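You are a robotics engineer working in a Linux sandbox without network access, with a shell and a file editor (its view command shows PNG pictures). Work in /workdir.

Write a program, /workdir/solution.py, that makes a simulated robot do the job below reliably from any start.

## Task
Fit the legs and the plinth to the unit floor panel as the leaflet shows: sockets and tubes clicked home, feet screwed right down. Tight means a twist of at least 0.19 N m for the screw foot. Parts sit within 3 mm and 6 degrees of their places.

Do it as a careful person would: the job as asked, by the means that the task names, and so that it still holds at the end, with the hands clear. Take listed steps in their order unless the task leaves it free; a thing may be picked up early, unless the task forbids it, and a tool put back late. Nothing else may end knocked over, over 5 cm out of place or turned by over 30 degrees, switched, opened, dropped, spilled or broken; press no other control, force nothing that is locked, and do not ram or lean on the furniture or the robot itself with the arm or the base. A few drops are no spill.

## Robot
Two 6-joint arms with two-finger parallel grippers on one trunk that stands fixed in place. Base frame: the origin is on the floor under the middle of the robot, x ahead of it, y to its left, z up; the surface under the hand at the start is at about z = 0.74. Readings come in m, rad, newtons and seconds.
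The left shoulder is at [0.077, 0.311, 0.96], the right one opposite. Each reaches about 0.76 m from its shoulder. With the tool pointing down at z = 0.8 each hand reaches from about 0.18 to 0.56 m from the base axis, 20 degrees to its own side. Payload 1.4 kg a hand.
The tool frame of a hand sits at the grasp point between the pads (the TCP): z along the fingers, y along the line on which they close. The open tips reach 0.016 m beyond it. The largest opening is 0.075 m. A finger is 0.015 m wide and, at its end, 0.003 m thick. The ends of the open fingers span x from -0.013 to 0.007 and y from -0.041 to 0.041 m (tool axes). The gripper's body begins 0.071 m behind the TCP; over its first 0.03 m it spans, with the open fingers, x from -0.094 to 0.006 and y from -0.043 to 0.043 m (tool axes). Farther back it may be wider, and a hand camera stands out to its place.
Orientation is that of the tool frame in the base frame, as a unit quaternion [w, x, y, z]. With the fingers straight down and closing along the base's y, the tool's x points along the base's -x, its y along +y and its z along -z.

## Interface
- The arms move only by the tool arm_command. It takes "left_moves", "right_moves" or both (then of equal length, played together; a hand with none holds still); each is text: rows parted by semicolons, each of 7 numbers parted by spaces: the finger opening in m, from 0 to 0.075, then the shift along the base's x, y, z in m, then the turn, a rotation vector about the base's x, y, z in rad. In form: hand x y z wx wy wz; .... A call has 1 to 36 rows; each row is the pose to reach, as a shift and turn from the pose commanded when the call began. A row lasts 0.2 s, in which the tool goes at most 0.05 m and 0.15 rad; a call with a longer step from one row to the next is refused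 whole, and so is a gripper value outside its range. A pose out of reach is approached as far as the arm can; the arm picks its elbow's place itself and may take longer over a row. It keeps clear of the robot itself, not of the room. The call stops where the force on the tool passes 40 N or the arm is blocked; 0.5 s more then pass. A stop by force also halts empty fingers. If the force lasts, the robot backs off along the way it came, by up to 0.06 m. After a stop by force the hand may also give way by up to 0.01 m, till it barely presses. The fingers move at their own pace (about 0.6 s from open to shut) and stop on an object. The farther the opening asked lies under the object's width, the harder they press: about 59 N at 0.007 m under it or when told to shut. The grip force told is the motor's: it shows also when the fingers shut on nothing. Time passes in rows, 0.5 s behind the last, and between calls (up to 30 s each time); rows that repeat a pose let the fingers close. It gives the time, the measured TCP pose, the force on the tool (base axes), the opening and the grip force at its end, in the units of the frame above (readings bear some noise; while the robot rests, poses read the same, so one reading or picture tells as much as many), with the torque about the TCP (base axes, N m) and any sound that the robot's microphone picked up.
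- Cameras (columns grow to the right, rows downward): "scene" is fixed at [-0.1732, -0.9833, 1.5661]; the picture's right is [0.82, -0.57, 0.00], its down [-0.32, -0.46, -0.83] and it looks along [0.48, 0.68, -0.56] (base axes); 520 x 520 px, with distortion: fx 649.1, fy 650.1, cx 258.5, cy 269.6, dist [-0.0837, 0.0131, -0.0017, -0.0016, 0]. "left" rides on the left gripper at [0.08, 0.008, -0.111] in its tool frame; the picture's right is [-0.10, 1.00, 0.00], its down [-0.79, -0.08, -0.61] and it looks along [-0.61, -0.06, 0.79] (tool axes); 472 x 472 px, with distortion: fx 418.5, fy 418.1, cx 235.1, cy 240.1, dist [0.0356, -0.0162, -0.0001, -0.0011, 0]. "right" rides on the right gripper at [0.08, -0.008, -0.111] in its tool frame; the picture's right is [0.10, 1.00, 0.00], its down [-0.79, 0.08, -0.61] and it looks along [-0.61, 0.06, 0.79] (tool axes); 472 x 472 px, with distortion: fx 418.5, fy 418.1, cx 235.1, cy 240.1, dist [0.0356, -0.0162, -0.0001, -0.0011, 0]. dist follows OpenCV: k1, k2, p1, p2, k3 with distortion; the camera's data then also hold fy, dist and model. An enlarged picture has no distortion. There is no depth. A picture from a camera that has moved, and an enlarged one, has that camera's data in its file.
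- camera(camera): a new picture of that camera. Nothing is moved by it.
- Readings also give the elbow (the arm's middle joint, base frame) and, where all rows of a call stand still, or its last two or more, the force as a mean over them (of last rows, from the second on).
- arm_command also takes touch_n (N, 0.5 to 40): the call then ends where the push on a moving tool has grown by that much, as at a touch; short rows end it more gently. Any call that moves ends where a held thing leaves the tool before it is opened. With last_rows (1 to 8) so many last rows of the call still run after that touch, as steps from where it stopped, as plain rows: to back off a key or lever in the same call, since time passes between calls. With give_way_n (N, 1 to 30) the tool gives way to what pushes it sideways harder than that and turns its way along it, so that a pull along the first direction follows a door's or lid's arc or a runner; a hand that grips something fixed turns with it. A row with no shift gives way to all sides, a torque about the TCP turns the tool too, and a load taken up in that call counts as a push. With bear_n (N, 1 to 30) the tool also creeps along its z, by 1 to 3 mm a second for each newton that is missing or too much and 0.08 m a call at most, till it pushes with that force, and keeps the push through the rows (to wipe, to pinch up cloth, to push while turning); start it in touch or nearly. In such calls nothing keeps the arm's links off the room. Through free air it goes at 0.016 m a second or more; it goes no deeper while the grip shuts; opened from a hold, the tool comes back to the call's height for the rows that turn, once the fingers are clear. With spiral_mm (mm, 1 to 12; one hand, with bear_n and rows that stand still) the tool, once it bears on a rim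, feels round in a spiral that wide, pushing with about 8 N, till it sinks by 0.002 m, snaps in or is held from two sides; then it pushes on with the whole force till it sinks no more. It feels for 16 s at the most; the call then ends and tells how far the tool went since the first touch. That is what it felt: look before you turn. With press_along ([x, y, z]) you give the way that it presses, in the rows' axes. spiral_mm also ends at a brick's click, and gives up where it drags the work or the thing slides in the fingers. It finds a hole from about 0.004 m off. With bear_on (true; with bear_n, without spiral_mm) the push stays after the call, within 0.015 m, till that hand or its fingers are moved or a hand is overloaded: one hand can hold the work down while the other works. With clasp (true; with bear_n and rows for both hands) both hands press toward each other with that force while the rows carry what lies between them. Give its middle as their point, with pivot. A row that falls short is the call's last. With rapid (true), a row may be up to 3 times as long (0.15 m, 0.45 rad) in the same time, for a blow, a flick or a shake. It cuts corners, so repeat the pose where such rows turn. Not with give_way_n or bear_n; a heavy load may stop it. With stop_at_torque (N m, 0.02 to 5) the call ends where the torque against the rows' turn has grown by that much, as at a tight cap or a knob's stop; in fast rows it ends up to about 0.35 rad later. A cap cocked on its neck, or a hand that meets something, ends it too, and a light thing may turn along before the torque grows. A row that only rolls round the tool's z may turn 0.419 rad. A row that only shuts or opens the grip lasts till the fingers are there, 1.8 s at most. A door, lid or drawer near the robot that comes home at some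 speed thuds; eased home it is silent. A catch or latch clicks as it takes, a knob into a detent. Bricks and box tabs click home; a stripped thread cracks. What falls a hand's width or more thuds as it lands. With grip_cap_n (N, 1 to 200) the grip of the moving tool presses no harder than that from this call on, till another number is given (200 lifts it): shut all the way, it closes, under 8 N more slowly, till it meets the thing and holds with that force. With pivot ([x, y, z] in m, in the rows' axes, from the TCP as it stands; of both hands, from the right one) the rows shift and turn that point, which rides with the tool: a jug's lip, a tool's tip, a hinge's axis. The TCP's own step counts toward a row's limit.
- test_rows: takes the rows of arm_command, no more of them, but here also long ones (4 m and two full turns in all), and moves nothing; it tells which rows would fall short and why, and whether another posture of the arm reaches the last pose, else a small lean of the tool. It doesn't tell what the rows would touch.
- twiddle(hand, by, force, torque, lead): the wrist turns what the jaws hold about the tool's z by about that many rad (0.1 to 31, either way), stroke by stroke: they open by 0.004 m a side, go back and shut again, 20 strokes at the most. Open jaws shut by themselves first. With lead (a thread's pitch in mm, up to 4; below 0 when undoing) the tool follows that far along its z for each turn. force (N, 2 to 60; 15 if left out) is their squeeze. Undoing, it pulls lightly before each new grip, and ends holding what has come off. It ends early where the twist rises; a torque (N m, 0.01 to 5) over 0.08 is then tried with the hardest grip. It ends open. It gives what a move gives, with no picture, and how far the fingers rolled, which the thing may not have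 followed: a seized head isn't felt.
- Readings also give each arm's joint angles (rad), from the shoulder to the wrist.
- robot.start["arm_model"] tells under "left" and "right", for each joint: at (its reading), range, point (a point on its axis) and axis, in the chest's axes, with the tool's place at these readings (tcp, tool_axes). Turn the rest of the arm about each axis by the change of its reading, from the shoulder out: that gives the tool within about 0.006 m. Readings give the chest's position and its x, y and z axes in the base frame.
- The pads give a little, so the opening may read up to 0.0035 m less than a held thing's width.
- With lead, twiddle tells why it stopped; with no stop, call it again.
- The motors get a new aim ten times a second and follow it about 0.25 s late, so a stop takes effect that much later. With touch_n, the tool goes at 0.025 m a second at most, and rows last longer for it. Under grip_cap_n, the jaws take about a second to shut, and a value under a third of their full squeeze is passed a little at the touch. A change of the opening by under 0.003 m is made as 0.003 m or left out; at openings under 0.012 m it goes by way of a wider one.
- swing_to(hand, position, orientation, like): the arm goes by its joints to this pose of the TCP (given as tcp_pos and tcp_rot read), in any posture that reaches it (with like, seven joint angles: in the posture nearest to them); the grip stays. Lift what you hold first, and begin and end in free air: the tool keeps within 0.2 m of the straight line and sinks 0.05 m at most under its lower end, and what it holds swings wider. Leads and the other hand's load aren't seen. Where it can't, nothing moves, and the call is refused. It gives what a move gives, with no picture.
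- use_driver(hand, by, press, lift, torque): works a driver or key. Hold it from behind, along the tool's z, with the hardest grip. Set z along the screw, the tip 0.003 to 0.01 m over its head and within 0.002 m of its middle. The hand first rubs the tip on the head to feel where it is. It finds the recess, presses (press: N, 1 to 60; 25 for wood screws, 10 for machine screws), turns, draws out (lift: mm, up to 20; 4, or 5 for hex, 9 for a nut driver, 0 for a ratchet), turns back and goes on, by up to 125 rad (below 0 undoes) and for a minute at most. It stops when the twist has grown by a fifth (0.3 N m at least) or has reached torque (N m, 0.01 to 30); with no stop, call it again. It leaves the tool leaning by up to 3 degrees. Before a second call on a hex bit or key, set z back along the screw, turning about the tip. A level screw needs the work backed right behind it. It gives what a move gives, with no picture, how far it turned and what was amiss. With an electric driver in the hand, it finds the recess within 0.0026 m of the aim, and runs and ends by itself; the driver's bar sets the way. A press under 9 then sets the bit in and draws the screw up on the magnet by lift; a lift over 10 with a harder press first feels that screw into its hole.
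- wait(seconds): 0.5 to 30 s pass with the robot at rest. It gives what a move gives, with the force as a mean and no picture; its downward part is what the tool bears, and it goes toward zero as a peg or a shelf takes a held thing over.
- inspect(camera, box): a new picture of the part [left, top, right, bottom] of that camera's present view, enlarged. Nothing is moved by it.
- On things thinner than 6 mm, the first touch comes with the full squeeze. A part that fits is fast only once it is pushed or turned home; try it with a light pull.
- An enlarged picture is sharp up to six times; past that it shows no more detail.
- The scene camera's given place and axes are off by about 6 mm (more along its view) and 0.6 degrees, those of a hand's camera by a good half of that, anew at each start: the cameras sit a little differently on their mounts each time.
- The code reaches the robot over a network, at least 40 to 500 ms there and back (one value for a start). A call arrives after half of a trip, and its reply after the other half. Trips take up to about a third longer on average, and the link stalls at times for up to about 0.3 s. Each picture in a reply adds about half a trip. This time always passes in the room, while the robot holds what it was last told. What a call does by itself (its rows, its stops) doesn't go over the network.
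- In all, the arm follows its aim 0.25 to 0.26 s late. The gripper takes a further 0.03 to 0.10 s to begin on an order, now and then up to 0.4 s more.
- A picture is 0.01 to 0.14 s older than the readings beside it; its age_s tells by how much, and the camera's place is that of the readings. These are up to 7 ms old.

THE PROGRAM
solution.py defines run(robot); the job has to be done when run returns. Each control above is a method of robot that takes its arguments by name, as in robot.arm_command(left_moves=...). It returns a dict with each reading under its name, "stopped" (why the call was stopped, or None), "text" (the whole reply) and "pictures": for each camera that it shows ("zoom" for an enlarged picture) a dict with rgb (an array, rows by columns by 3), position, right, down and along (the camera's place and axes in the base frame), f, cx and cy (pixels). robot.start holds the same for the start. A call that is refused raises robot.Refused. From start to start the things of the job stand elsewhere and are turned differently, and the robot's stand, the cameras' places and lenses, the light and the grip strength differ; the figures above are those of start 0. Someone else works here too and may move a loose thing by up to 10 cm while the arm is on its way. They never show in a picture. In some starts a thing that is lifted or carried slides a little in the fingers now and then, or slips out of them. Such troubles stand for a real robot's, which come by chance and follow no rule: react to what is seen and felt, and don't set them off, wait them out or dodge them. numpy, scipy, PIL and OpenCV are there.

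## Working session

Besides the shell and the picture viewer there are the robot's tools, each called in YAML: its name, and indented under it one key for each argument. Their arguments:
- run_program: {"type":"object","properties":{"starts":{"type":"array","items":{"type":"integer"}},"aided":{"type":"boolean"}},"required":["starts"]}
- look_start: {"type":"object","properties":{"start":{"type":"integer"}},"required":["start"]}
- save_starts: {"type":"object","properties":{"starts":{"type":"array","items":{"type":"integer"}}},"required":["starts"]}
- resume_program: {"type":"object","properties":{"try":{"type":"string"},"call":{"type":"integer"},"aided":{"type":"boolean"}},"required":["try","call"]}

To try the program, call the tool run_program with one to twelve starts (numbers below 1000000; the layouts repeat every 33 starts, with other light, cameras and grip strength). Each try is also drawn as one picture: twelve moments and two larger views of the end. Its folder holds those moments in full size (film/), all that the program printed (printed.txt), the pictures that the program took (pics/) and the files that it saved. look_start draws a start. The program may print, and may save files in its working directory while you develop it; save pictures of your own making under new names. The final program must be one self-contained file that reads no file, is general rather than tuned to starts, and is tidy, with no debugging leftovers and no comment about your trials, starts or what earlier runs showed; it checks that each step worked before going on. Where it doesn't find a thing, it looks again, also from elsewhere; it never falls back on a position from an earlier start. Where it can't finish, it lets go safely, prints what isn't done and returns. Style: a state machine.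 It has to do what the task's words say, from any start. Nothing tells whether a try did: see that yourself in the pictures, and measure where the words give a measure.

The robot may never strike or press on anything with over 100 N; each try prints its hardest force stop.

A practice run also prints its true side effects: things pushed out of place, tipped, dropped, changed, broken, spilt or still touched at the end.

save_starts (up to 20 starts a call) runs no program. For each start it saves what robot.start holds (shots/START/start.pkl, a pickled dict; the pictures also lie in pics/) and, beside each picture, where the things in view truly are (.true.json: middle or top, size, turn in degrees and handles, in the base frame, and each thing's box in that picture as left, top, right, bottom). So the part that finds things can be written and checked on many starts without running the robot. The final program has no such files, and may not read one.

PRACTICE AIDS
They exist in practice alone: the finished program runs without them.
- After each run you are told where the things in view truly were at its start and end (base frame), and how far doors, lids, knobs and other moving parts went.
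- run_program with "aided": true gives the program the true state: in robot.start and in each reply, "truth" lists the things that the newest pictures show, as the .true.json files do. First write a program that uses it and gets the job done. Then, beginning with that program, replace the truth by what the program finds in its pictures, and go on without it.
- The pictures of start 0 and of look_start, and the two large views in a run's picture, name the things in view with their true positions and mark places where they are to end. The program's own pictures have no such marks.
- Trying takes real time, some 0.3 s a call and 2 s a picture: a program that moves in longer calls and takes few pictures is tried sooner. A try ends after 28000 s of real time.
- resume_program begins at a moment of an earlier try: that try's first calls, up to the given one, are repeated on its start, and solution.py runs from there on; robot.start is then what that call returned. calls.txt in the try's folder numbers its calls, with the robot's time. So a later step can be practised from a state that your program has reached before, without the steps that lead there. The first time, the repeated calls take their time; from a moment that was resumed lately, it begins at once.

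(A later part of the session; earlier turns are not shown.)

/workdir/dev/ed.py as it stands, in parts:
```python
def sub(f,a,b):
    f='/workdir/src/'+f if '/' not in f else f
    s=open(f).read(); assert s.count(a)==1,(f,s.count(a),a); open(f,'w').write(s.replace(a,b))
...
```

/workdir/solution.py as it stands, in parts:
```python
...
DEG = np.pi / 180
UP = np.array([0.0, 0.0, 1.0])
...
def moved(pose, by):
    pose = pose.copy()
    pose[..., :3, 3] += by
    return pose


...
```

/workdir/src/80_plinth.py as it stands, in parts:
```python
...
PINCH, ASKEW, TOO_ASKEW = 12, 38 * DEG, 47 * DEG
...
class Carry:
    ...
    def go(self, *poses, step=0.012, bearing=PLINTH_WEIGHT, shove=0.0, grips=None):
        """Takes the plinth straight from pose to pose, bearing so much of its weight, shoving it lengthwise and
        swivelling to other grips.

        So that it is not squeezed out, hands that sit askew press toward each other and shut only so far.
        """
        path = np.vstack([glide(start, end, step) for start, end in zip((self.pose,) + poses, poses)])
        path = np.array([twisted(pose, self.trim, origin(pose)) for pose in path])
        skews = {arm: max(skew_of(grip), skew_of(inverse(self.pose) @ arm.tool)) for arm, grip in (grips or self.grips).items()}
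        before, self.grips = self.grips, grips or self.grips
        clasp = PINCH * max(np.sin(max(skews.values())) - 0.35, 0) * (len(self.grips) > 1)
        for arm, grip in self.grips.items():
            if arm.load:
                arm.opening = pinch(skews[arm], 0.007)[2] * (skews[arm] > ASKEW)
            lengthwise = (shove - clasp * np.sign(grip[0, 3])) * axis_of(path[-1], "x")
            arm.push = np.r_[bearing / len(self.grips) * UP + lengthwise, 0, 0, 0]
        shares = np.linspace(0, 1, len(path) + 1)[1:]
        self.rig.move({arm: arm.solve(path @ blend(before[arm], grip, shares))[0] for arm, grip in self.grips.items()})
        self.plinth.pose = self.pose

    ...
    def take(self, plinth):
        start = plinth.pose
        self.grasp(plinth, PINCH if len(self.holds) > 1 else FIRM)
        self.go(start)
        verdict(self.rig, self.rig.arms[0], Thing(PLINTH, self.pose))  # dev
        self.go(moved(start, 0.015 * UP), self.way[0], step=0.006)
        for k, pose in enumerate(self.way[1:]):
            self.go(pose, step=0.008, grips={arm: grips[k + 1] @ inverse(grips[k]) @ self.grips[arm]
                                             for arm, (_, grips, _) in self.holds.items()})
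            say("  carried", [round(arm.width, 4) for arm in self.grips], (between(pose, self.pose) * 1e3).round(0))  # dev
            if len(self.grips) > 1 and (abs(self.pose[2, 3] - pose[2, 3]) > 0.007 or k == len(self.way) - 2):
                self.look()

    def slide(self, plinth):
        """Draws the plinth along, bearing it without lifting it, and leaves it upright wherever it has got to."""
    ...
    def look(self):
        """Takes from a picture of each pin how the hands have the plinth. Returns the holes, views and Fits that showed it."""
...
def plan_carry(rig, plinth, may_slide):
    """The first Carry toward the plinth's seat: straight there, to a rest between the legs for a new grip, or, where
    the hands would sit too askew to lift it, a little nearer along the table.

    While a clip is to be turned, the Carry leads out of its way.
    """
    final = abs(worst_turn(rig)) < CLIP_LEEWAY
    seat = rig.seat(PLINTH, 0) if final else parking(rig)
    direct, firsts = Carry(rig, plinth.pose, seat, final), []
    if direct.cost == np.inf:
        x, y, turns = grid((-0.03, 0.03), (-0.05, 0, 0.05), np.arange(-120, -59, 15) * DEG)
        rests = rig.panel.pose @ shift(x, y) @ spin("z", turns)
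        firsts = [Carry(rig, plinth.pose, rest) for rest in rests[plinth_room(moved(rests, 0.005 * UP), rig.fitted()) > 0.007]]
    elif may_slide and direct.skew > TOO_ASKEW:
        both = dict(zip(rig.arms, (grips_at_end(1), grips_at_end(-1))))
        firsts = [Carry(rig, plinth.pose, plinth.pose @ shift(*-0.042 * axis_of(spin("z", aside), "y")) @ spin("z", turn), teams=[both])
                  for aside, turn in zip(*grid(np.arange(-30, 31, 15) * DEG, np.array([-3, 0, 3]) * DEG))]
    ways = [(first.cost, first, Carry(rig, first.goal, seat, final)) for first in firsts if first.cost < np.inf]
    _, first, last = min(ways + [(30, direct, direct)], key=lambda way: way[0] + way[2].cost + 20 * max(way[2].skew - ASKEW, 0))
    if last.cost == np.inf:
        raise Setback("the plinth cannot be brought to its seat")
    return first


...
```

```bash
cd /workdir; cat > /tmp/e.py <<'E'
exec(open('/workdir/dev/ed.py').read())
f='80_plinth.py'
sub(f,'PINCH * max(np.sin(max(skews.values())) - 0.35, 0) * (len(self.grips) > 1)','np.interp(max(skews.values()), (20 * DEG, 32 * DEG, ASKEW), (0, 2.2, 5)) * (len(self.grips) > 1)')
sub(f,'''            self.look()
        finally:''','''            self.look()
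            self.go(moved(self.goal, 0.003 * UP), step=0.003)
        finally:''')
sub(f,'np.array([-3, 0, 3]) * DEG','np.array([-2, 0, 2]) * DEG')
E
python3 /tmp/e.py; dev/build.sh final; wc solution.py; python3 -m pyflakes solution.py 2>&1 | head; cat dev/harness.py | head -70
```

```text
  2682  16940 138247 solution.py
python3.13: No module named pyflakes

# ================================================================ DEV HARNESS
import pickle, time, os, sys, traceback
np.set_printoptions(precision=4, suppress=True, linewidth=170)
class Spy:
    def __init__(s, robot):
        s.r = robot; s.start = robot.start; s.Refused = robot.Refused; s.log = []; s.truth = robot.start.get('truth'); s.clock = robot.start.get('clock', 0); s.n0 = 0; s.pics = 0
    def __getattr__(s, name):
        if name.startswith('__'): raise AttributeError(name)
        def call(**kw):
            r = getattr(s.r, name)(**kw)
            d = {k: v for k, v in r.items() if k != 'pictures'}
            s.log.append((name, kw, d)); s.clock = r.get('clock', s.clock); s.reply = r
            if r.get('truth'): s.truth = r['truth']
            if r.get('stopped') or 'out of reach' in r['text'] or 'heard' in r['text']:
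                say('  !', name, r.get('stopped'), '|', ' '.join(l for l in r['text'].split('\n') if not l.startswith(('left_', 'right_', 'chest', 'clock', 'left joints', 'right joints')))[:300])
            return r
        return call
    @property
    def n(s): return s.n0 + len(s.log)
SPY = None
def say(*a):
    if SPY is None: return print(*a)
    line = f'[{SPY.n} {SPY.clock:.0f}s] ' + ' '.join(f'{x:.4f}' if isinstance(x, (float, np.floating)) else str(x) for x in a)
    with open('trace.txt', 'a') as f: f.write(line + '\n')
class Pk(pickle.Pickler):
    def persistent_id(s, o):
        if isinstance(o, Spy): return ('spy',)
        if isinstance(o, np.ndarray) and o.dtype == np.uint8 and o.size > 1e5:
            import hashlib; h = hashlib.md5(o.tobytes()).hexdigest(); f = f'/workdir/cache/{h}.png'
            if not os.path.exists(f): cv2.imwrite(f, o)
            return ('im', f)
        if isinstance(o, type) and o.__name__ in globals() and globals()[o.__name__] is o: return ('g', o.__name__)
        if isinstance(o, Kind):
            for k, v in globals().items():
                if v is o: return ('g', k)
class Un(pickle.Unpickler):
    def persistent_load(s, p): return SPY if p[0] == 'spy' else cv2.imread(p[1], -1) if p[0] == 'im' else globals().get(p[1], Drum)
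def dump(o, name):
    with open(name, 'wb') as f: Pk(f).dump(o)
def undump(name):
    with open(name, 'rb') as f: return Un(f).load()
def dev_run(robot, body):
    global SPY
    SPY = Spy(robot); t = time.process_time()
    try: body(SPY)
    except Exception: say(traceback.format_exc()); print(traceback.format_exc()[-600:])
    finally:
        pickle.dump(SPY.log, open('log.pkl', 'wb')); say('cpu', time.process_time() - t)
def true_things(truth, name): return [t for t in truth if name in t['name']]
HOLDER_ = HOLDER
def things_from_truth(truth, panel):
    tp = true_things(truth, 'panel')[0]
    M = panel @ inverse(shift(*tp['centre'][:2], 0.758) @ spin('z', tp['yaw'] * DEG)); out = []
    for t in truth:
        kind = {'leg socket': SOCKET, 'leg tube': TUBE, 'screw foot': FOOT, 'plinth clip': CLIP, 'short navy plinth': PLINTH, 'leg parts holder': HOLDER_}.get(t['name'])
        if kind is None: continue
        T = M @ shift(*t['centre']) @ spin('z', t['yaw'] * DEG) @ spin('y', t['tilt'] * DEG) @ shift(*-kind.middle)
        out.append(Thing(kind, T))
    return out

KEEP = False
def keep(name, view, things):
    if SPY is not None and KEEP: dump((view, things), f'v_{SPY.n:04d}_{name}.pkl')
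def verdict(rig, arm, part):
    if not SPY.truth: return
    rig.look(arm); tp = true_things(SPY.truth, 'panel')
    if tp: SPY.tp = tp[0]
    tp = getattr(SPY, 'tp', None)
    if tp is None: return
```

run_program:
  starts: [200,201,202,203,204,205,206,207,208,209,210,211]

```text
start 200: the program ran to its end; ended at 2479 s after 1104 calls; force stops 0; side effects: none; picture: runs/057_start200/film.png
truly, at the start (base frame, m): unit floor panel middle [0.495, 0.05, 0.749], turned -90.0 degrees; plinth clip middle [0.351, 0.493, 0.748], turned -27.0 degrees; plinth clip middle [0.492, -0.366, 0.748], turned -157.0 degrees; short navy plinth middle [0.692, 0.115, 0.805], turned -89.0 degrees; leg socket middle [0.475, 0.351, 0.768], turned -87.0 degrees; leg tube middle [0.357, 0.264, 0.756], turned 76.0 degrees; screw foot middle [0.708, 0.34, 0.76], turned 44.0 degrees; leg socket middle [0.481, -0.171, 0.768], turned -90.0 degrees; leg tube middle [0.379, -0.176, 0.756], turned 178.0 degrees; screw foot middle [0.306, 0.072, 0.76], turned -133.0 degrees; leg socket middle [0.48, 0.263, 0.768], turned -87.0 degrees; leg tube middle [0.386, 0.366, 0.79], turned -65.0 degrees; screw foot middle [0.46, 0.47, 0.76], turned -161.0 degrees; leg socket middle [0.481, -0.259, 0.768], turned -90.0 degrees; leg tube middle [0.386, -0.257, 0.756], turned -17.0 degrees; screw foot middle [0.654, -0.192, 0.76], turned -68.0 degrees
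truly, at the end (base frame, m): unit floor panel middle [0.496, 0.049, 0.749], turned -89.0 degrees; plinth clip middle [0.554, 0.155, 0.79], turned -90.0 degrees; plinth clip middle [0.557, -0.055, 0.79], turned -90.0 degrees; short navy plinth middle [0.692, 0.115, 0.805], turned -89.0 degrees; leg socket middle [0.542, 0.155, 0.764], turned -113.0 degrees; leg tube middle [0.544, -0.055, 0.813], turned -39.0 degrees; screw foot middle [0.797, 0.326, 0.76], turned 63.0 degrees; leg socket middle [0.544, -0.055, 0.764], turned -84.0 degrees; leg tube middle [0.42, 0.153, 0.813], turned -137.0 degrees; screw foot middle [0.544, -0.055, 0.867], turned -163.0 degrees; leg socket middle [0.42, 0.153, 0.764], turned -97.0 degrees; leg tube middle [0.542, 0.155, 0.813], turned 153.0 degrees; screw foot middle [0.542, 0.155, 0.867], turned 168.0 degrees; leg socket middle [0.422, -0.057, 0.764], turned -56.0 degrees; leg tube middle [0.422, -0.057, 0.813], turned -62.0 degrees; screw foot middle [0.42, 0.153, 0.867], turned -20.0 degrees
take: the foot is not where it was
choose: no foot can be brought to its seat
choose: no foot can be brought to its seat
choose: no foot can be brought to its seat
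choose: no foot can be brought to its seat
choose: no foot can be brought to its seat
choose: no foot can be brought to its seat
choose: no foot can be brought to its seat
choose: no foot can be brought to its seat
not done: foot 4, plinth 1

start 201: the program ran to its end; ended at 1562 s after 805 calls; force stops 0; side effects: leg tube3 on the floor; picture: runs/057_start201/film.png
truly, at the start (base frame, m): unit floor panel middle [0.424, -0.099, 0.749], turned -93.0 degrees; plinth clip middle [0.325, 0.371, 0.748], turned -79.0 degrees; plinth clip middle [0.357, -0.484, 0.748], turned 1.0 degrees; short navy plinth middle [0.652, -0.041, 0.805], turned -69.0 degrees; leg socket middle [0.431, 0.209, 0.768], turned -90.0 degrees; leg tube middle [0.319, 0.116, 0.756], turned 125.0 degrees; screw foot middle [0.55, 0.286, 0.76], turned -179.0 degrees; leg socket middle [0.431, -0.321, 0.768], turned -90.0 degrees; leg tube middle [0.308, -0.317, 0.756], turned 141.0 degrees; screw foot middle [0.615, -0.498, 0.76], turned 36.0 degrees; leg socket middle [0.431, 0.121, 0.768], turned -90.0 degrees; leg tube middle [0.318, 0.227, 0.756], turned 140.0 degrees; screw foot middle [0.413, 0.325, 0.76], turned 82.0 degrees; leg socket middle [0.454, -0.488, 0.758], turned 88.0 degrees; leg tube middle [0.324, -0.371, 0.756], turned 147.0 degrees; screw foot middle [0.673, -0.356, 0.76], turned -62.0 degrees
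truly, at the end (base frame, m): unit floor panel middle [0.423, -0.099, 0.749], turned -92.0 degrees; plinth clip middle [0.33, 0.373, 0.748], turned -79.0 degrees; plinth clip middle [0.357, -0.484, 0.748], turned 1.0 degrees; short navy plinth middle [0.652, -0.041, 0.805], turned -69.0 degrees; leg socket middle [0.474, 0.004, 0.764], turned -110.0 degrees; leg tube middle [0.466, -0.205, 0.813], turned 127.0 degrees; screw foot middle [0.55, 0.286, 0.76], turned -179.0 degrees; leg socket middle [0.466, -0.205, 0.764], turned -76.0 degrees; leg tube middle [0.352, 0.009, 0.813], turned -149.0 degrees; screw foot middle [0.615, -0.498, 0.76], turned 36.0 degrees; leg socket middle [0.352, 0.009, 0.764], turned -111.0 degrees; leg tube middle [0.474, 0.004, 0.813], turned -6.0 degrees; screw foot middle [0.413, 0.325, 0.76], turned 82.0 degrees; leg socket middle [0.344, -0.201, 0.764], turned 127.0 degrees; screw foot middle [0.673, -0.356, 0.76], turned -62.0 degrees; leg parts holder middle [0.475, -0.365, 0.751], turned -90.0 degrees
take: the tube is not where it was
set_down: a part slipped out of the left hand
choose: no tube is in sight
choose: no tube is in sight
choose: no tube is in sight
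choose: no tube is in sight
choose: no tube is in sight
choose: no tube is in sight
choose: no tube is in sight
choose: no tube is in sight
not done: tube 4, clip 1, clip 2, foot 1, foot 2, foot 3, foot 4, plinth 1

start 202: the program ran to its end; ended at 1812 s after 871 calls; force stops 0; side effects: none; picture: runs/057_start202/film.png
truly, at the start (base frame, m): unit floor panel middle [0.505, 0.037, 0.749], turned -90.0 degrees; plinth clip middle [0.34, 0.176, 0.748], turned 177.0 degrees; plinth clip middle [0.388, -0.404, 0.748], turned -138.0 degrees; short navy plinth middle [0.664, 0.025, 0.805], turned -90.0 degrees; leg socket middle [0.65, 0.392, 0.758], turned -177.0 degrees; leg tube middle [0.397, 0.244, 0.79], turned -79.0 degrees; screw foot middle [0.779, 0.306, 0.76], turned 58.0 degrees; leg socket middle [0.481, -0.171, 0.768], turned -90.0 degrees; leg tube middle [0.402, -0.206, 0.756], turned 102.0 degrees; screw foot middle [0.688, -0.198, 0.76], turned -15.0 degrees; leg socket middle [0.484, 0.263, 0.768], turned -87.0 degrees; leg tube middle [0.353, 0.339, 0.79], turned -94.0 degrees; screw foot middle [0.414, 0.454, 0.76], turned -121.0 degrees; leg socket middle [0.481, -0.259, 0.768], turned -90.0 degrees; leg tube middle [0.344, -0.317, 0.756], turned -142.0 degrees; screw foot middle [0.502, -0.359, 0.76], turned 116.0 degrees
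truly, at the end (base frame, m): unit floor panel middle [0.5, 0.043, 0.749], turned -94.0 degrees; plinth clip middle [0.568, 0.143, 0.79], turned -95.0 degrees; plinth clip middle [0.551, -0.067, 0.79], turned -96.0 degrees; short navy plinth middle [0.595, 0.036, 0.818], turned -95.0 degrees; leg tube middle [0.539, -0.065, 0.813], turned -115.0 degrees; leg socket middle [0.539, -0.065, 0.764], turned -89.0 degrees; screw foot middle [0.433, 0.154, 0.867], turned 45.0 degrees; leg socket middle [0.554, 0.144, 0.764], turned -106.0 degrees; leg tube middle [0.554, 0.144, 0.813], turned 122.0 degrees; screw foot middle [0.554, 0.144, 0.867], turned -161.0 degrees; leg socket middle [0.433, 0.154, 0.764], turned -44.0 degrees; leg tube middle [0.433, 0.154, 0.813], turned -151.0 degrees; screw foot middle [0.539, -0.065, 0.867], turned 151.0 degrees; leg parts holder middle [0.525, 0.309, 0.751], turned -87.0 degrees; leg parts holder middle [0.525, -0.215, 0.751], turned -90.0 degrees
legs and plinth are fitted

start 203: the program ran to its end; ended at 1830 s after 872 calls; force stops 0; side effects: none; picture: runs/057_start203/film.png
truly, at the start (base frame, m): unit floor panel middle [0.403, -0.154, 0.749], turned -90.0 degrees; plinth clip middle [0.248, 0.172, 0.748], turned -165.0 degrees; plinth clip middle [0.343, -0.542, 0.748], turned 44.0 degrees; short navy plinth middle [0.584, -0.165, 0.805], turned -86.0 degrees; leg socket middle [0.411, 0.224, 0.758], turned -121.0 degrees; leg tube middle [0.27, 0.068, 0.756], turned -68.0 degrees; screw foot middle [0.581, 0.039, 0.76], turned -72.0 degrees; leg socket middle [0.374, -0.365, 0.768], turned -90.0 degrees; leg tube middle [0.241, -0.264, 0.756], turned -98.0 degrees; screw foot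 middle [0.57, -0.506, 0.76], turned -25.0 degrees; leg socket middle [0.384, 0.06, 0.768], turned -90.0 degrees; leg tube middle [0.311, 0.137, 0.756], turned -86.0 degrees; screw foot middle [0.472, 0.061, 0.766], turned -90.0 degrees; leg socket middle [0.373, -0.453, 0.768], turned -90.0 degrees; leg tube middle [0.252, -0.425, 0.79], turned -104.0 degrees; screw foot middle [0.583, -0.401, 0.76], turned -103.0 degrees
truly, at the end (base frame, m): unit floor panel middle [0.404, -0.154, 0.749], turned -92.0 degrees; plinth clip middle [0.461, -0.261, 0.79], turned -94.0 degrees; plinth clip middle [0.466, -0.051, 0.79], turned -93.0 degrees; short navy plinth middle [0.499, -0.157, 0.818], turned -92.0 degrees; leg socket middle [0.333, -0.047, 0.764], turned -167.0 degrees; leg tube middle [0.333, -0.047, 0.813], turned 47.0 degrees; screw foot middle [0.326, -0.257, 0.867], turned -41.0 degrees; leg socket middle [0.455, -0.051, 0.764], turned -46.0 degrees; leg tube middle [0.326, -0.257, 0.813], turned 180.0 degrees; screw foot middle [0.448, -0.26, 0.867], turned 5.0 degrees; leg socket middle [0.326, -0.257, 0.764], turned -133.0 degrees; leg tube middle [0.448, -0.26, 0.813], turned 103.0 degrees; screw foot middle [0.333, -0.047, 0.867], turned -107.0 degrees; leg socket middle [0.448, -0.26, 0.764], turned -58.0 degrees; leg tube middle [0.455, -0.051, 0.813], turned -87.0 degrees; leg parts holder middle [0.417, -0.409, 0.751], turned -90.0 degrees
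take: something is in the right hand's way
legs and plinth are fitted

start 204: the program ran to its end; ended at 2050 s after 930 calls; force stops 0; side effects: none; picture: runs/057_start204/film.png
truly, at the start (base frame, m): unit floor panel middle [0.456, 0.017, 0.749], turned -90.0 degrees; plinth clip middle [0.281, 0.194, 0.748], turned 163.0 degrees; plinth clip middle [0.33, -0.443, 0.748], turned 165.0 degrees; short navy plinth middle [0.663, 0.012, 0.805], turned -97.0 degrees; leg socket middle [0.424, 0.307, 0.768], turned -89.0 degrees; leg tube middle [0.331, 0.233, 0.756], turned 89.0 degrees; leg socket middle [0.422, -0.199, 0.768], turned -88.0 degrees; leg tube middle [0.306, -0.144, 0.79], turned -96.0 degrees; screw foot middle [0.651, -0.219, 0.76], turned -12.0 degrees; leg socket middle [0.425, 0.219, 0.768], turned -89.0 degrees; leg tube middle [0.404, 0.424, 0.756], turned 153.0 degrees; screw foot middle [0.663, 0.298, 0.76], turned -39.0 degrees; leg socket middle [0.425, -0.287, 0.768], turned -88.0 degrees; leg tube middle [0.318, -0.274, 0.756], turned 115.0 degrees; screw foot middle [0.468, -0.372, 0.76], turned 5.0 degrees; leg parts holder middle [0.468, 0.264, 0.751], turned -89.0 degrees
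truly, at the end (base frame, m): unit floor panel middle [0.443, 0.012, 0.749], turned -96.0 degrees; plinth clip middle [0.513, 0.11, 0.79], turned -98.0 degrees; plinth clip middle [0.491, -0.099, 0.79], turned -97.0 degrees; short navy plinth middle [0.537, 0.001, 0.818], turned -96.0 degrees; leg socket middle [0.501, 0.112, 0.764], turned -116.0 degrees; leg tube middle [0.358, -0.085, 0.813], turned 138.0 degrees; leg tube middle [0.501, 0.112, 0.813], turned -65.0 degrees; screw foot middle [0.38, 0.124, 0.867], turned 27.0 degrees; leg socket middle [0.38, 0.124, 0.764], turned -115.0 degrees; leg tube middle [0.479, -0.097, 0.813], turned 121.0 degrees; screw foot middle [0.501, 0.112, 0.867], turned -65.0 degrees; leg socket middle [0.479, -0.097, 0.764], turned -70.0 degrees; leg tube middle [0.38, 0.124, 0.813], turned -137.0 degrees; screw foot middle [0.479, -0.097, 0.867], turned 38.0 degrees; leg parts holder middle [0.468, 0.264, 0.751], turned -90.0 degrees; leg parts holder middle [0.468, -0.241, 0.751], turned -88.0 degrees
take: something is in the right hand's way
take: the foot is not where it was
legs and plinth are fitted

start 205: the program ran to its end; ended at 2120 s after 933 calls; force stops 0; side effects: none; picture: runs/057_start205/film.png
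truly, at the start (base frame, m): unit floor panel middle [0.445, 0.0, 0.749], turned -90.0 degrees; plinth clip middle [0.351, 0.474, 0.748], turned 56.0 degrees; plinth clip middle [0.445, -0.442, 0.748], turned 84.0 degrees; short navy plinth middle [0.641, -0.009, 0.805], turned -95.0 degrees; leg socket middle [0.374, 0.348, 0.759], turned 160.0 degrees; leg tube middle [0.269, 0.145, 0.756], turned 69.0 degrees; leg socket middle [0.436, -0.203, 0.768], turned -92.0 degrees; leg tube middle [0.276, -0.186, 0.756], turned -89.0 degrees; screw foot middle [0.624, -0.225, 0.76], turned 21.0 degrees; leg socket middle [0.375, 0.206, 0.768], turned -89.0 degrees; leg tube middle [0.289, 0.328, 0.756], turned 87.0 degrees; screw foot middle [0.646, 0.251, 0.76], turned 104.0 degrees; leg socket middle [0.433, -0.291, 0.768], turned -92.0 degrees; leg tube middle [0.328, -0.287, 0.756], turned -94.0 degrees; screw foot middle [0.358, -0.48, 0.76], turned -18.0 degrees; leg parts holder middle [0.418, 0.251, 0.751], turned -89.0 degrees
truly, at the end (base frame, m): unit floor panel middle [0.453, -0.006, 0.749], turned -91.0 degrees; plinth clip middle [0.509, -0.112, 0.791], turned -89.0 degrees; short navy plinth middle [0.547, -0.007, 0.818], turned -92.0 degrees; leg socket middle [0.375, -0.109, 0.764], turned 27.0 degrees; leg tube middle [0.38, 0.1, 0.813], turned 24.0 degrees; leg socket middle [0.38, 0.1, 0.764], turned -52.0 degrees; screw foot middle [0.38, 0.1, 0.867], turned 74.0 degrees; leg socket middle [0.502, 0.097, 0.764], turned -98.0 degrees; screw foot middle [0.375, -0.109, 0.867], turned 56.0 degrees; leg socket middle [0.497, -0.113, 0.764], turned -69.0 degrees; leg tube middle [0.497, -0.113, 0.813], turned -152.0 degrees; screw foot middle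 [0.497, -0.113, 0.867], turned 54.0 degrees; leg parts holder middle [0.418, 0.251, 0.751], turned -89.0 degrees; leg parts holder middle [0.481, -0.247, 0.751], turned -91.0 degrees
legs and plinth are fitted

start 206: the program ran to its end; ended at 2113 s after 956 calls; force stops 0; side effects: none; picture: runs/057_start206/film.png
truly, at the start (base frame, m): unit floor panel middle [0.505, -0.099, 0.749], turned -89.0 degrees; plinth clip middle [0.694, 0.245, 0.748], turned -26.0 degrees; plinth clip middle [0.379, -0.534, 0.748], turned 26.0 degrees; short navy plinth middle [0.663, -0.1, 0.805], turned -90.0 degrees; leg socket middle [0.493, 0.216, 0.768], turned -89.0 degrees; leg tube middle [0.335, 0.124, 0.756], turned -33.0 degrees; screw foot middle [0.737, 0.105, 0.76], turned -58.0 degrees; leg socket middle [0.5, -0.321, 0.768], turned -94.0 degrees; leg tube middle [0.344, -0.186, 0.756], turned -98.0 degrees; screw foot middle [0.504, -0.548, 0.76], turned 28.0 degrees; leg socket middle [0.495, 0.128, 0.768], turned -89.0 degrees; leg tube middle [0.38, 0.225, 0.756], turned 139.0 degrees; screw foot middle [0.583, 0.353, 0.76], turned -72.0 degrees; leg socket middle [0.483, -0.473, 0.759], turned 95.0 degrees; leg tube middle [0.393, -0.446, 0.756], turned 1.0 degrees; screw foot middle [0.35, -0.368, 0.76], turned -3.0 degrees
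truly, at the end (base frame, m): unit floor panel middle [0.505, -0.1, 0.749], turned -89.0 degrees; plinth clip middle [0.566, -0.205, 0.79], turned -88.0 degrees; plinth clip middle [0.562, 0.006, 0.79], turned -88.0 degrees; short navy plinth middle [0.6, -0.099, 0.818], turned -89.0 degrees; leg socket middle [0.429, 0.004, 0.764], turned -118.0 degrees; screw foot middle [0.431, -0.206, 0.867], turned -97.0 degrees; leg socket middle [0.553, -0.205, 0.764], turned -84.0 degrees; leg tube middle [0.551, 0.005, 0.813], turned -146.0 degrees; screw foot middle [0.429, 0.004, 0.867], turned 101.0 degrees; leg socket middle [0.431, -0.206, 0.764], turned -125.0 degrees; leg tube middle [0.429, 0.004, 0.813], turned 161.0 degrees; screw foot middle [0.551, 0.005, 0.867], turned -96.0 degrees; leg socket middle [0.551, 0.005, 0.764], turned -144.0 degrees; leg tube middle [0.553, -0.205, 0.813], turned 111.0 degrees; screw foot middle [0.553, -0.205, 0.867], turned 24.0 degrees; leg parts holder middle [0.541, -0.367, 0.751], turned -93.0 degrees
legs and plinth are fitted

start 207: the program ran to its end; ended at 1856 s after 922 calls; force stops 0; side effects: none; picture: runs/057_start207/film.png
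truly, at the start (base frame, m): unit floor panel middle [0.458, -0.145, 0.749], turned -89.0 degrees; plinth clip middle [0.304, 0.252, 0.748], turned -4.0 degrees; plinth clip middle [0.543, -0.571, 0.748], turned 62.0 degrees; short navy plinth middle [0.635, -0.132, 0.805], turned -99.0 degrees; leg socket middle [0.422, 0.163, 0.768], turned -94.0 degrees; leg tube middle [0.279, -0.028, 0.756], turned 109.0 degrees; screw foot middle [0.396, 0.289, 0.76], turned 140.0 degrees; leg socket middle [0.384, -0.357, 0.76], turned 72.0 degrees; leg tube middle [0.321, -0.447, 0.756], turned -41.0 degrees; screw foot middle [0.634, -0.491, 0.76], turned 19.0 degrees; leg socket middle [0.416, 0.075, 0.768], turned -94.0 degrees; leg tube middle [0.308, 0.118, 0.79], turned -113.0 degrees; screw foot middle [0.523, 0.254, 0.76], turned -104.0 degrees; leg socket middle [0.446, -0.451, 0.768], turned -84.0 degrees; leg tube middle [0.288, -0.576, 0.756], turned 22.0 degrees; screw foot middle [0.631, -0.385, 0.76], turned -121.0 degrees
truly, at the end (base frame, m): unit floor panel middle [0.463, -0.143, 0.749], turned -91.0 degrees; plinth clip middle [0.524, -0.039, 0.79], turned -92.0 degrees; plinth clip middle [0.521, -0.249, 0.79], turned -91.0 degrees; short navy plinth middle [0.558, -0.145, 0.818], turned -90.0 degrees; leg socket middle [0.39, -0.037, 0.764], turned -121.0 degrees; leg tube middle [0.39, -0.037, 0.813], turned -142.0 degrees; screw foot middle [0.39, -0.037, 0.867], turned 102.0 degrees; leg socket middle [0.508, -0.249, 0.764], turned 110.0 degrees; leg tube middle [0.386, -0.247, 0.813], turned -42.0 degrees; screw foot middle [0.508, -0.249, 0.867], turned 46.0 degrees; leg socket middle [0.386, -0.247, 0.764], turned -135.0 degrees; leg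 tube middle [0.512, -0.039, 0.813], turned -150.0 degrees; screw foot middle [0.386, -0.247, 0.867], turned -131.0 degrees; leg socket middle [0.512, -0.039, 0.764], turned -37.0 degrees; leg tube middle [0.508, -0.249, 0.813], turned -167.0 degrees; screw foot middle [0.512, -0.039, 0.867], turned -85.0 degrees
legs and plinth are fitted

start 208: the program ran to its end; ended at 2301 s after 1011 calls; force stops 0; side effects: none; picture: runs/057_start208/film.png
truly, at the start (base frame, m): unit floor panel middle [0.414, -0.04, 0.749], turned -92.0 degrees; plinth clip middle [0.348, 0.363, 0.748], turned 85.0 degrees; plinth clip middle [0.394, -0.509, 0.748], turned -60.0 degrees; short navy plinth middle [0.654, -0.02, 0.805], turned -106.0 degrees; leg socket middle [0.463, 0.319, 0.759], turned 52.0 degrees; leg tube middle [0.307, 0.171, 0.756], turned 2.0 degrees; screw foot middle [0.689, 0.218, 0.76], turned -139.0 degrees; leg socket middle [0.405, -0.303, 0.768], turned -82.0 degrees; leg tube middle [0.276, -0.241, 0.756], turned -167.0 degrees; screw foot middle [0.567, -0.478, 0.76], turned 93.0 degrees; leg socket middle [0.431, 0.171, 0.768], turned -90.0 degrees; leg tube middle [0.342, 0.267, 0.756], turned -116.0 degrees; screw foot middle [0.519, 0.171, 0.766], turned -90.0 degrees; leg socket middle [0.417, -0.391, 0.768], turned -82.0 degrees; leg tube middle [0.265, -0.351, 0.756], turned 130.0 degrees; screw foot middle [0.673, -0.228, 0.76], turned -155.0 degrees
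truly, at the end (base frame, m): unit floor panel middle [0.401, -0.037, 0.749], turned -98.0 degrees; plinth clip middle [0.446, -0.15, 0.79], turned -98.0 degrees; plinth clip middle [0.475, 0.058, 0.791], turned -99.0 degrees; short navy plinth middle [0.495, -0.051, 0.818], turned -98.0 degrees; leg socket middle [0.312, -0.131, 0.764], turned -91.0 degrees; leg tube middle [0.312, -0.131, 0.813], turned -136.0 degrees; screw foot middle [0.312, -0.131, 0.867], turned -179.0 degrees; leg socket middle [0.433, -0.148, 0.764], turned -66.0 degrees; screw foot middle [0.433, -0.148, 0.867], turned 127.0 degrees; leg socket middle [0.462, 0.06, 0.764], turned -90.0 degrees; leg tube middle [0.462, 0.06, 0.813], turned 143.0 degrees; screw foot middle [0.462, 0.06, 0.867], turned -119.0 degrees; leg tube middle [0.433, -0.148, 0.813], turned -164.0 degrees; leg parts holder middle [0.457, -0.343, 0.751], turned -82.0 degrees; leg parts holder middle [0.476, 0.214, 0.751], turned -90.0 degrees
take: the tube is not where it was
legs and plinth are fitted

start 209: the program ran to its end; ended at 1930 s after 884 calls; force stops 0; side effects: none; picture: runs/057_start209/film.png
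truly, at the start (base frame, m): unit floor panel middle [0.407, -0.161, 0.749], turned -91.0 degrees; plinth clip middle [0.331, 0.275, 0.748], turned -173.0 degrees; plinth clip middle [0.261, -0.587, 0.748], turned 156.0 degrees; short navy plinth middle [0.646, -0.17, 0.805], turned -90.0 degrees; leg socket middle [0.457, 0.29, 0.758], turned -60.0 degrees; leg tube middle [0.291, 0.067, 0.79], turned -104.0 degrees; screw foot middle [0.361, 0.151, 0.76], turned -46.0 degrees; leg socket middle [0.431, -0.371, 0.768], turned -90.0 degrees; leg tube middle [0.352, -0.397, 0.79], turned -96.0 degrees; screw foot middle [0.588, -0.357, 0.76], turned 19.0 degrees; leg socket middle [0.431, 0.071, 0.768], turned -90.0 degrees; leg tube middle [0.297, 0.169, 0.756], turned 139.0 degrees; screw foot middle [0.623, 0.068, 0.76], turned 124.0 degrees; leg socket middle [0.351, -0.589, 0.758], turned 156.0 degrees; leg tube middle [0.289, -0.418, 0.756], turned -66.0 degrees; screw foot middle [0.663, -0.513, 0.76], turned -165.0 degrees
truly, at the end (base frame, m): unit floor panel middle [0.407, -0.162, 0.749], turned -91.0 degrees; plinth clip middle [0.466, -0.268, 0.79], turned -92.0 degrees; plinth clip middle [0.468, -0.058, 0.79], turned -92.0 degrees; short navy plinth middle [0.502, -0.164, 0.818], turned -90.0 degrees; leg socket middle [0.334, -0.056, 0.764], turned -112.0 degrees; leg tube middle [0.452, -0.268, 0.813], turned -161.0 degrees; screw foot middle [0.452, -0.268, 0.867], turned -96.0 degrees; leg socket middle [0.456, -0.058, 0.764], turned -51.0 degrees; leg tube middle [0.456, -0.058, 0.813], turned -47.0 degrees; screw foot middle [0.331, -0.266, 0.867], turned -30.0 degrees; leg socket middle [0.331, -0.266, 0.764], turned -121.0 degrees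; leg tube middle [0.331, -0.266, 0.813], turned -25.0 degrees; screw foot middle [0.456, -0.058, 0.867], turned 105.0 degrees; leg socket middle [0.452, -0.268, 0.764], turned -146.0 degrees; leg parts holder middle [0.475, -0.415, 0.751], turned -90.0 degrees; leg parts holder middle [0.475, 0.115, 0.751], turned -90.0 degrees
take: the tube is not where it was
legs and plinth are fitted

start 210: the program ran to its end; ended at 2836 s after 1254 calls; force stops 0; side effects: none; picture: runs/057_start210/film.png
truly, at the start (base frame, m): unit floor panel middle [0.463, -0.045, 0.749], turned -6.0 degrees; plinth clip middle [0.351, 0.398, 0.748], turned 27.0 degrees; plinth clip middle [0.496, -0.476, 0.748], turned 151.0 degrees; short navy plinth middle [0.672, -0.074, 0.805], turned -89.0 degrees; leg socket middle [0.495, 0.256, 0.768], turned -90.0 degrees; leg tube middle [0.366, 0.152, 0.756], turned 124.0 degrees; screw foot middle [0.442, 0.369, 0.76], turned 0.0 degrees; leg socket middle [0.481, -0.271, 0.768], turned -90.0 degrees; leg tube middle [0.388, -0.239, 0.756], turned -125.0 degrees; screw foot middle [0.569, -0.271, 0.766], turned -90.0 degrees; leg socket middle [0.494, 0.168, 0.768], turned -90.0 degrees; leg tube middle [0.383, 0.228, 0.756], turned 134.0 degrees; screw foot middle [0.738, 0.128, 0.76], turned 101.0 degrees; leg socket middle [0.378, -0.428, 0.758], turned -111.0 degrees; leg tube middle [0.386, -0.332, 0.79], turned -79.0 degrees; screw foot middle [0.681, -0.316, 0.76], turned 20.0 degrees
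truly, at the end (base frame, m): unit floor panel middle [0.461, -0.044, 0.749], turned -7.0 degrees; plinth clip middle [0.572, 0.003, 0.79], turned -7.0 degrees; short navy plinth middle [0.672, -0.074, 0.805], turned -89.0 degrees; leg socket middle [0.348, -0.107, 0.764], turned -132.0 degrees; leg tube middle [0.556, -0.131, 0.813], turned 48.0 degrees; leg socket middle [0.571, -0.01, 0.764], turned -63.0 degrees; leg tube middle [0.571, -0.01, 0.813], turned -139.0 degrees; screw foot middle [0.362, 0.014, 0.867], turned -43.0 degrees; leg socket middle [0.556, -0.131, 0.764], turned -138.0 degrees; leg tube middle [0.348, -0.107, 0.813], turned 149.0 degrees; screw foot middle [0.767, 0.135, 0.76], turned 82.0 degrees; screw foot middle [0.571, -0.01, 0.867], turned 52.0 degrees; leg parts holder middle [0.525, -0.315, 0.751], turned -90.0 degrees; leg parts holder middle [0.539, 0.212, 0.751], turned -90.0 degrees
take: the foot is not where it was
choose: no foot is in sight
take: a part slipped out of the left hand
choose: no foot can be brought to its seat
choose: no foot can be brought to its seat
choose: no foot can be brought to its seat
choose: no foot can be brought to its seat
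choose: no foot can be brought to its seat
choose: no foot can be brought to its seat
choose: no foot can be brought to its seat
not done: foot 4, plinth 1

start 211: the program ran to its end; ended at 2164 s after 960 calls; force stops 0; side effects: none; picture: runs/057_start211/film.png
truly, at the start (base frame, m): unit floor panel middle [0.445, -0.1, 0.749], turned -90.0 degrees; plinth clip middle [0.284, 0.194, 0.748], turned 1.0 degrees; plinth clip middle [0.425, -0.516, 0.748], turned -103.0 degrees; short navy plinth middle [0.648, -0.098, 0.805], turned -80.0 degrees; leg socket middle [0.416, 0.301, 0.758], turned -31.0 degrees; leg tube middle [0.353, 0.098, 0.756], turned -42.0 degrees; screw foot middle [0.581, 0.317, 0.76], turned -93.0 degrees; leg socket middle [0.414, -0.304, 0.768], turned -93.0 degrees; leg tube middle [0.285, -0.349, 0.756], turned 38.0 degrees; screw foot middle [0.597, -0.337, 0.76], turned -162.0 degrees; leg tube middle [0.342, 0.198, 0.79], turned -113.0 degrees; screw foot middle [0.621, 0.109, 0.76], turned 14.0 degrees; leg socket middle [0.41, -0.392, 0.768], turned -93.0 degrees; leg tube middle [0.302, -0.508, 0.756], turned -133.0 degrees; screw foot middle [0.512, -0.523, 0.76], turned 3.0 degrees; leg parts holder middle [0.456, -0.35, 0.751], turned -93.0 degrees
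truly, at the end (base frame, m): unit floor panel middle [0.445, -0.092, 0.749], turned -95.0 degrees; plinth clip middle [0.495, -0.203, 0.79], turned -94.0 degrees; short navy plinth middle [0.54, -0.101, 0.818], turned -95.0 degrees; leg socket middle [0.502, 0.008, 0.764], turned -73.0 degrees; screw foot middle [0.502, 0.008, 0.867], turned -133.0 degrees; leg socket middle [0.482, -0.201, 0.764], turned -88.0 degrees; screw foot middle [0.36, -0.19, 0.867], turned 39.0 degrees; leg tube middle [0.482, -0.201, 0.813], turned -171.0 degrees; screw foot middle [0.482, -0.201, 0.867], turned 34.0 degrees; leg parts holder middle [0.456, -0.35, 0.751], turned -93.0 degrees; leg parts holder middle [0.475, 0.165, 0.751], turned -90.0 degrees
legs and plinth are fitted
```

```bash
cd /workdir; cat src/30_things.py; sed -n '1,61p;82,190p' src/55_grips.py
```

```text
# ---------------------------------------------------------------- the things, as sets of convex pieces

class Piece:
    """A box in the frame of its thing, given in mm."""

    def __init__(self, xs, ys, zs):
        bounds = np.array([xs, ys, zs]) / 1000
        self.centre, self.half = bounds.mean(1), np.abs(bounds[:, 1] - bounds[:, 0]) / 2
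        self.corners = self.skin = self.centre + self.half * list(itertools.product((-1, 1), repeat=3))

    def beyond(self, offset):
        return offset - self.half

    def distance(self, points):
        beyond = self.beyond(np.abs(points - self.centre))
        return norm(np.maximum(beyond, 0)) + np.minimum(beyond.max(-1), 0)


class Drum(Piece):
    """An upright cylinder; foot and crown say how far in and how far along its two rims are cut back."""

    def __init__(self, radius, low, high, x=0, y=0, foot=(0.6, 0.6), crown=(0.6, 0.6)):
        super().__init__((x - radius, x + radius), (y - radius, y + radius), (low, high))
        around = np.c_[np.cos(np.arange(40) * np.pi / 20), np.sin(np.arange(40) * np.pi / 20)]
        rings = [(radius - foot[0], low), (radius, low + foot[1]), (radius, high - crown[1]), (radius - crown[0], high)]
        self.corners = np.vstack([np.c_[r * around + (x, y), np.full(40, z)] for r, z in rings]) / 1000
        self.skin = self.corners[40:120:5]

    def beyond(self, offset):
        return np.stack([norm(offset[..., :2]) - self.half[0], offset[..., 2] - self.half[2]], -1)


class Kind:
    """A sort of thing. looks: the parts of it whose outlines show in pictures; rests: the tilts at which it lies still."""

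    def __init__(self, name, tone, pieces, rests=(0,), looks=None):
        self.name, self.tone, self.pieces, self.rests, self.looks = name, tone, pieces, rests, looks or [self]
        self.corners = np.vstack([piece.corners for piece in pieces])
        self.middle = (self.corners.min(0) + self.corners.max(0)) / 2
        self.radius = norm(self.corners - self.middle).max()
        self.skin = np.vstack([piece.skin for piece in pieces])

    def resting(self, x, y, floor, yaw=0.0, tilt=0.0):
        """The pose on a floor, with the middle over x, y."""
        pose = spin("z", yaw) @ spin("y", tilt) @ shift(*-self.middle)
        return moved(pose, (x, y, floor - place(pose, self.corners)[:, 2].min()))


class Thing:
    def __init__(self, kind, pose):
        self.kind, self.pose = kind, pose
        self.seat, self.home, self.turned, self.vote = None, False, 0.0, 0.0

    @property
    def middle(self):
        return place(self.pose, self.kind.middle[None])[0]


# Panel: origin in the middle of its top, y to the plinth side. Socket: origin under the flange. Tube: origin at the
# closed end. Foot: origin at the end of the thread. Clip: origin under the ring, y to the eye. Plinth: origin in the
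# middle of its face's lower edge, pins toward -y.
HOLES = np.array([(-0.105, 0.048, 0), (0.105, 0.048, 0), (-0.105, -0.075, 0), (0.105, -0.075, 0)])
HOLE_RADIUS = 0.0075
PANEL = Kind("panel", "wood", [Piece((-150, 150), (-115, 115), (-18, 0))])
HOLDER = Kind("holder", "wood", [Piece((-80, 80), (-80, 80), (-22, 0))])
SOCKET = Kind("socket", "black", [Drum(7, -12, 0), Drum(28, 0, 3.2, foot=(0, 0), crown=(0, 0)),
                                  Drum(21.1, 3, 24, crown=(1, 1))], (0, 30, 109, 180))
TUBE = Kind("tube", "black", [Drum(16, 0, 100)], (0, 90))
FOOT = Kind("foot", "black", [Drum(11.9, 0, 16, foot=(1.8, 1.8)), Drum(16, 16, 27),
                              Drum(27.2, 26.5, 40, foot=(0.2, 0.2), crown=(7, 1.6))], (0, 59, 90, 180))
CLIP = Kind("clip", "grey", [Drum(20.8, 0, 16, foot=(0.2, 0.2), crown=(0.2, 0.2)), Piece((-5, 5), (19, 31), (0, 16)),
                             Drum(7.75, 0, 16, y=37, foot=(0.2, 0.2), crown=(0.2, 0.2))])
BRACKETS = Kind("brackets", "pale", [piece for x in (-105, 105) for piece in (
    Piece((x - 11, x + 11), (-1.5, 0), (38, 64)), Piece((x - 4.8, x + 4.8), (-14.3, 0), (41.5, 51)),
    Drum(3, 26.3, 42, x, -9.5, foot=(1.2, 1.5)))])
BOARD = Kind("board", "navy", [Piece((-150, 150), (0, 16), (0, 120))])
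PLINTH = Kind("plinth", "navy", BOARD.pieces + BRACKETS.pieces, looks=[BOARD, BRACKETS])
# How high over the panel each part sits when it is home, and how far it has then gone in.
SEATS = {SOCKET: (0.0, 0.012), TUBE: (0.0048, 0.0192), CLIP: (0.024, 0.0808), FOOT: (0.0888, 0.016)}
THREAD_LENGTH, THREAD_PITCH = 0.009, 0.003
PLINTH_SEAT = shift(y=0.0945)
PLATFORM = Kind("platform", None, [Piece((-110, 165), (-430, 430), (700, 835)), Drum(35, 830, 1600, x=-70),
                                   Drum(55, 830, 1010, 60, -300), Drum(55, 830, 1010, 60, 300)])
UNSEEN = Kind("unseen things", None, [Piece((150, 1100), (-800, 800), (700, 885)), Piece((640, 1100), (-800, 800), (700, 1100))])
UNSEEN_WALL = Kind("unseen wall", None, [Piece((-400, 1100), (590, 800), (700, 1600))])
ROOM = Kind("walls and leaflet", None, [Piece((-900, 700), (745, 900), (0, 900)), Piece((520, 700), (-900, 900), (0, 900)),
                                        Piece((295, 520), (-230, 230), (0, 80)), Piece((335, 520), (-230, 230), (0, 330))])
# ---------------------------------------------------------------- grips, and the moves that bring a part to its seat

PAD = np.array([-0.003, 0.0, 0.008])
YAWS = spin("z", np.arange(0, 360, 10) * DEG)
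LIFT = 0.02
HOVER = 0.008
FUSSY = 5.0
DRAG_OPENING = 0.056
GENTLE, FIRM = 6, 200
# The tilts at which a part may be left for a new grip. A foot that leans only a little rights itself.
LEANING_RESTS = {SOCKET: (30, 109), TUBE: (90,), CLIP: (), FOOT: (12, 59, 90)}


def across(heights, tilts, width):
    """Grips that close across a thing's axis at these heights: tool poses, the thing's widths, and the squeezes."""
    heights, tilts = np.broadcast_arrays(heights, tilts)
    return shift(z=heights) @ pointing(0, tilts * DEG) @ shift(*-PAD), np.full(len(tilts), width), np.full(len(tilts), FIRM)


def by_the_rim():
    """The same for grips on both faces of a foot's plate. They reach far, as the hand can lie low on its side.

    The plate is a wedge, so the fingers go in up to the neck and squeeze gently.
    """
    tilts, rolls = grid((88, 80, 72, 66), (-90, 90))
    poses = shift(-0.011, 0, 0.0332) @ pointing(0, tilts * DEG) @ spin("z", rolls * DEG) @ shift(0.003, 0, -0.016)
    return poses, np.full(len(tilts), 0.02), np.full(len(tilts), GENTLE)


def grips_on(kind):
    """The grips on a kind of part, in its frame; the poses are laid out as turns about its axis by styles."""
    slight, steep, under = np.arange(-40, 61, 5), np.arange(70, 121, 10), np.arange(130, 231, 10)
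    raised = 0.003 * np.minimum(np.abs(slight) / 25, 1)
    if kind is SOCKET:
        families = [across(0.0225 + raised, slight, 0.042), across(0.016, np.r_[steep, -steep, -50, -60], 0.042),
                    across(0.004, under, 0.056)]
    elif kind is TUBE:
        families = [across(*grid([0.025, 0.05, 0.075], np.arange(0, 360, 10)), 0.032)]
    elif kind is CLIP:
        families = [across(0.0115 + raised, slight, 0.042)]
    else:
        families = [across(0.032, np.r_[slight, steep, -steep, -50, -60], 0.055), across(0.028, under, 0.055), by_the_rim()]
    poses, widths, squeezes = (np.concatenate(column) for column in zip(*families))
    return YAWS[:, None] @ poses, widths, squeezes


GRIPS = {kind: grips_on(kind) for kind in SEATS}


def opening_for(width):
    return np.minimum(width + np.minimum(0.022, 0.78 * width), OPEN)


def way_out(tools, rise):
    """The tool poses above, along the faces of the pads, and farther out, to look from."""
    up = unit(UP - axis_of(tools, "y") * tools[..., 2, 1:2])
    back = up - axis_of(tools, "z")
    risen = moved(tools, rise * up)
    return risen, moved(risen, 0.04 * back / np.maximum(norm(back), 0.1)[..., None])


class Station:
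    """A pose at which a part is taken or left, with the effort of each grip (arms by turns by styles).

    role: "seat", "rest", "source", or "cramped source", where the fingers open only a little wider than the part and
    may brush its neighbours. Gentle grips are a last resort, and do not serve at a seat.
    """

    def __init__(self, arms, part, things, role):
        self.pose, self.final, cramped = part.pose, role == "seat", role == "cramped source"
        rise, fussy = (SEATS[part.kind][1] + HOVER, FUSSY) if self.final else (LIFT, 1.0)
        grips, widths, squeezes = GRIPS[part.kind]
        self.openings = widths + 0.011 if cramped else opening_for(widths)
        self.taking = np.where(squeezes == FIRM, 0, np.inf if self.final else 1.5) + [
            effort(arm, part.pose @ grips, rise, things + [part], self.openings - 0.003 * cramped, fussy, 1 - 0.7 * cramped)
            for arm in arms]
        self.leaving = self.taking if part.kind is CLIP else self.taking.min(1, keepdims=True) + lean_of(part.pose)


class Move:
    """The easiest way to bring a part from one station to another in one grip."""

    def __init__(self, arms, part, start, end):
        costs = start.taking + end.leaving
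        hand, turn, style = np.unravel_index(np.argmin(costs), costs.shape)
        grips, widths, squeezes = GRIPS[part.kind]
        self.grip, self.width, self.squeeze, self.opening = grips[turn, style], widths[style], squeezes[style], start.openings[style]
        self.cost, self.arm, self.part, self.goal, self.final = costs.min(), arms[hand], part, end.pose, end.final


def free_spots(arms, panel, things):
    """A few places on the panel and on the table where there is room to leave a part."""
    x, y = grid(np.arange(-0.14, 0.2, 0.02), np.arange(-0.6, 0.61, 0.02))
    spots = np.c_[x + panel[0, 3], y + panel[1, 3], np.full(len(x), TABLE)]
    inward = np.min(PANEL.pieces[0].half[:2] - np.abs(place(inverse(panel), spots)[:, :2]), 1)
    spots[inward > 0.055, 2] = panel[2, 3]
    room = np.full(len(spots), 0.09)
    for thing in things:
        heights = (0.005, 0.03) if thing.kind is not PANEL else (0.012,)
        gaps = np.min([piece.distance(place(inverse(thing.pose), spots + height * UP))
                       for piece in thing.kind.pieces for height in heights], 0)
        room = np.minimum(room, np.where((thing.kind is PANEL) & (inward > 0.055), 1, gaps))
    room[norm(spots[:, None] - place(panel, HOLES)).min(1) < 0.045] = 0
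    wishes = [(0.4, 0.0)] + [arm.base[:2] + (out, 0) for arm in arms for out in (0.3, 0.48)]
    best = {int(np.argmax(np.where(room > 0.04, 4 * room - norm(spots[:, :2] - wish), -9))) for wish in wishes}
    return [spots[k] for k in sorted(best) if room[k] > 0.04]


def rests_at(kind, spots, tilts):
    """Poses in which a part may be left at the spots."""
    return [kind.resting(*spot, turn * DEG, tilt * DEG) for spot in spots for tilt in tilts
            for turn in (range(0, 360, 60) if kind is CLIP or tilt % 180 else [0])]


def plan_move(arms, parts, seat, panel, things, role):
    """The first move of the easiest way to bring one of the parts to the seat, by way of rests where need be; or None."""
    kind = parts[0].kind
    goal = Station(arms, Thing(kind, seat), things, "seat")
    starts = [Station(arms, part, [thing for thing in things if thing is not part], role) for part in parts]
    stations, onward, ways = [goal], [0.0], []
    spots = free_spots(arms, panel, things)
    for tilts, enough in (((), 0.0), ((0,), 1.8), (LEANING_RESTS[kind], 4.0)):
        if ways and ways[0][0] < goal.leaving.min() + enough:
            break
        stations += [Station(arms, Thing(kind, pose), things, "rest") for pose in rests_at(kind, spots, tilts)]
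        steps = np.array([[np.min(start.taking + end.leaving) + 0.7 for end in stations] for start in stations])
        onward = np.append(0, np.full(len(stations) - 1, np.inf))
        for _ in range(3):
            onward = np.minimum(onward, (steps + onward).min(1))
        moves = [(Move(arms, part, start, end), rest) for part, start in zip(parts, starts) for end, rest in zip(stations, onward)]
        ways = sorted(((move.cost + rest, move) for move, rest in moves if move.cost + rest < np.inf), key=lambda way: way[0])
    return ways[0][1] if ways else None


def tube_drags(arm, tube, others):
    """Ways to draw a lying tube away from its neighbours with the open fingers held high: tool poses, shift and opening."""
    tilts, turns = grid(np.arange(-20, 51, 10) * DEG, (0, np.pi))
    along = axis_of(tube.pose, "z")
    starts = shift(*tube.middle + 0.017 * UP) @ pointing(np.arctan2(along[1], along[0]) + turns, tilts) @ shift(*-PAD)
    line = place(tube.pose, np.outer(np.linspace(0, 0.1, 11), UP))
    for by in np.outer((0.025, -0.025), np.cross(UP, along)):
        if lean_of(tube.pose) > 1 and room_around(line + by, 0.0, others, 0) > room_around(line, 0.0, others, 0) + 0.008:
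            yield starts, 1.5 * by, DRAG_OPENING


def pawings(arm, part, others):
    """The same for drawing any part nearer, with the shut fingers laid on top of it."""
    corners = place(part.pose, part.kind.corners)
    top = corners[corners[:, 2] > corners[:, 2].max() - 0.002].mean(0)
    bearing = np.arctan2(*(top - arm.base)[1::-1])
    tilts, rolls = grid(np.arange(30, 76, 5) * DEG, (-np.pi / 2, np.pi / 2))
    starts = shift(*top - 0.007 * UP) @ pointing(bearing, tilts) @ spin("z", rolls) @ shift(0.008, 0, -0.004)
    for by in -0.045 * axis_of(spin("z", bearing + np.array([0, -40, 40, -75, 75]) * DEG), "x"):
        if all(room_around(corners + share * by + 0.004 * UP, 0.0, others, 0) > 0.002 for share in (0.5, 1)):
            yield starts, by, 0.0
            return


def plan_drag(arms, parts, things, drags):
    """The easiest of the drags on one of the parts: the arm, its tool poses at the start and the end, its opening; or None."""
    ways = []
    for part, arm in itertools.product(parts, arms):
        others = [thing for thing in things if thing is not part]
        for starts, by, opening in drags(arm, part, others):
            costs = sum(effort(arm, tools, LIFT, others, opening, spare=0.3) for tools in (starts, moved(starts, by)))
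            start = starts[np.argmin(costs)]
            room = room_around(place(part.pose, part.kind.skin) + by, 0.0, others, 0)
            ways.append((costs.min() - 50 * room, arm, start, moved(start, by), opening))
    best = min(ways, key=lambda way: way[0], default=(np.inf,))
    return best[1:] if best[0] < np.inf else None
```

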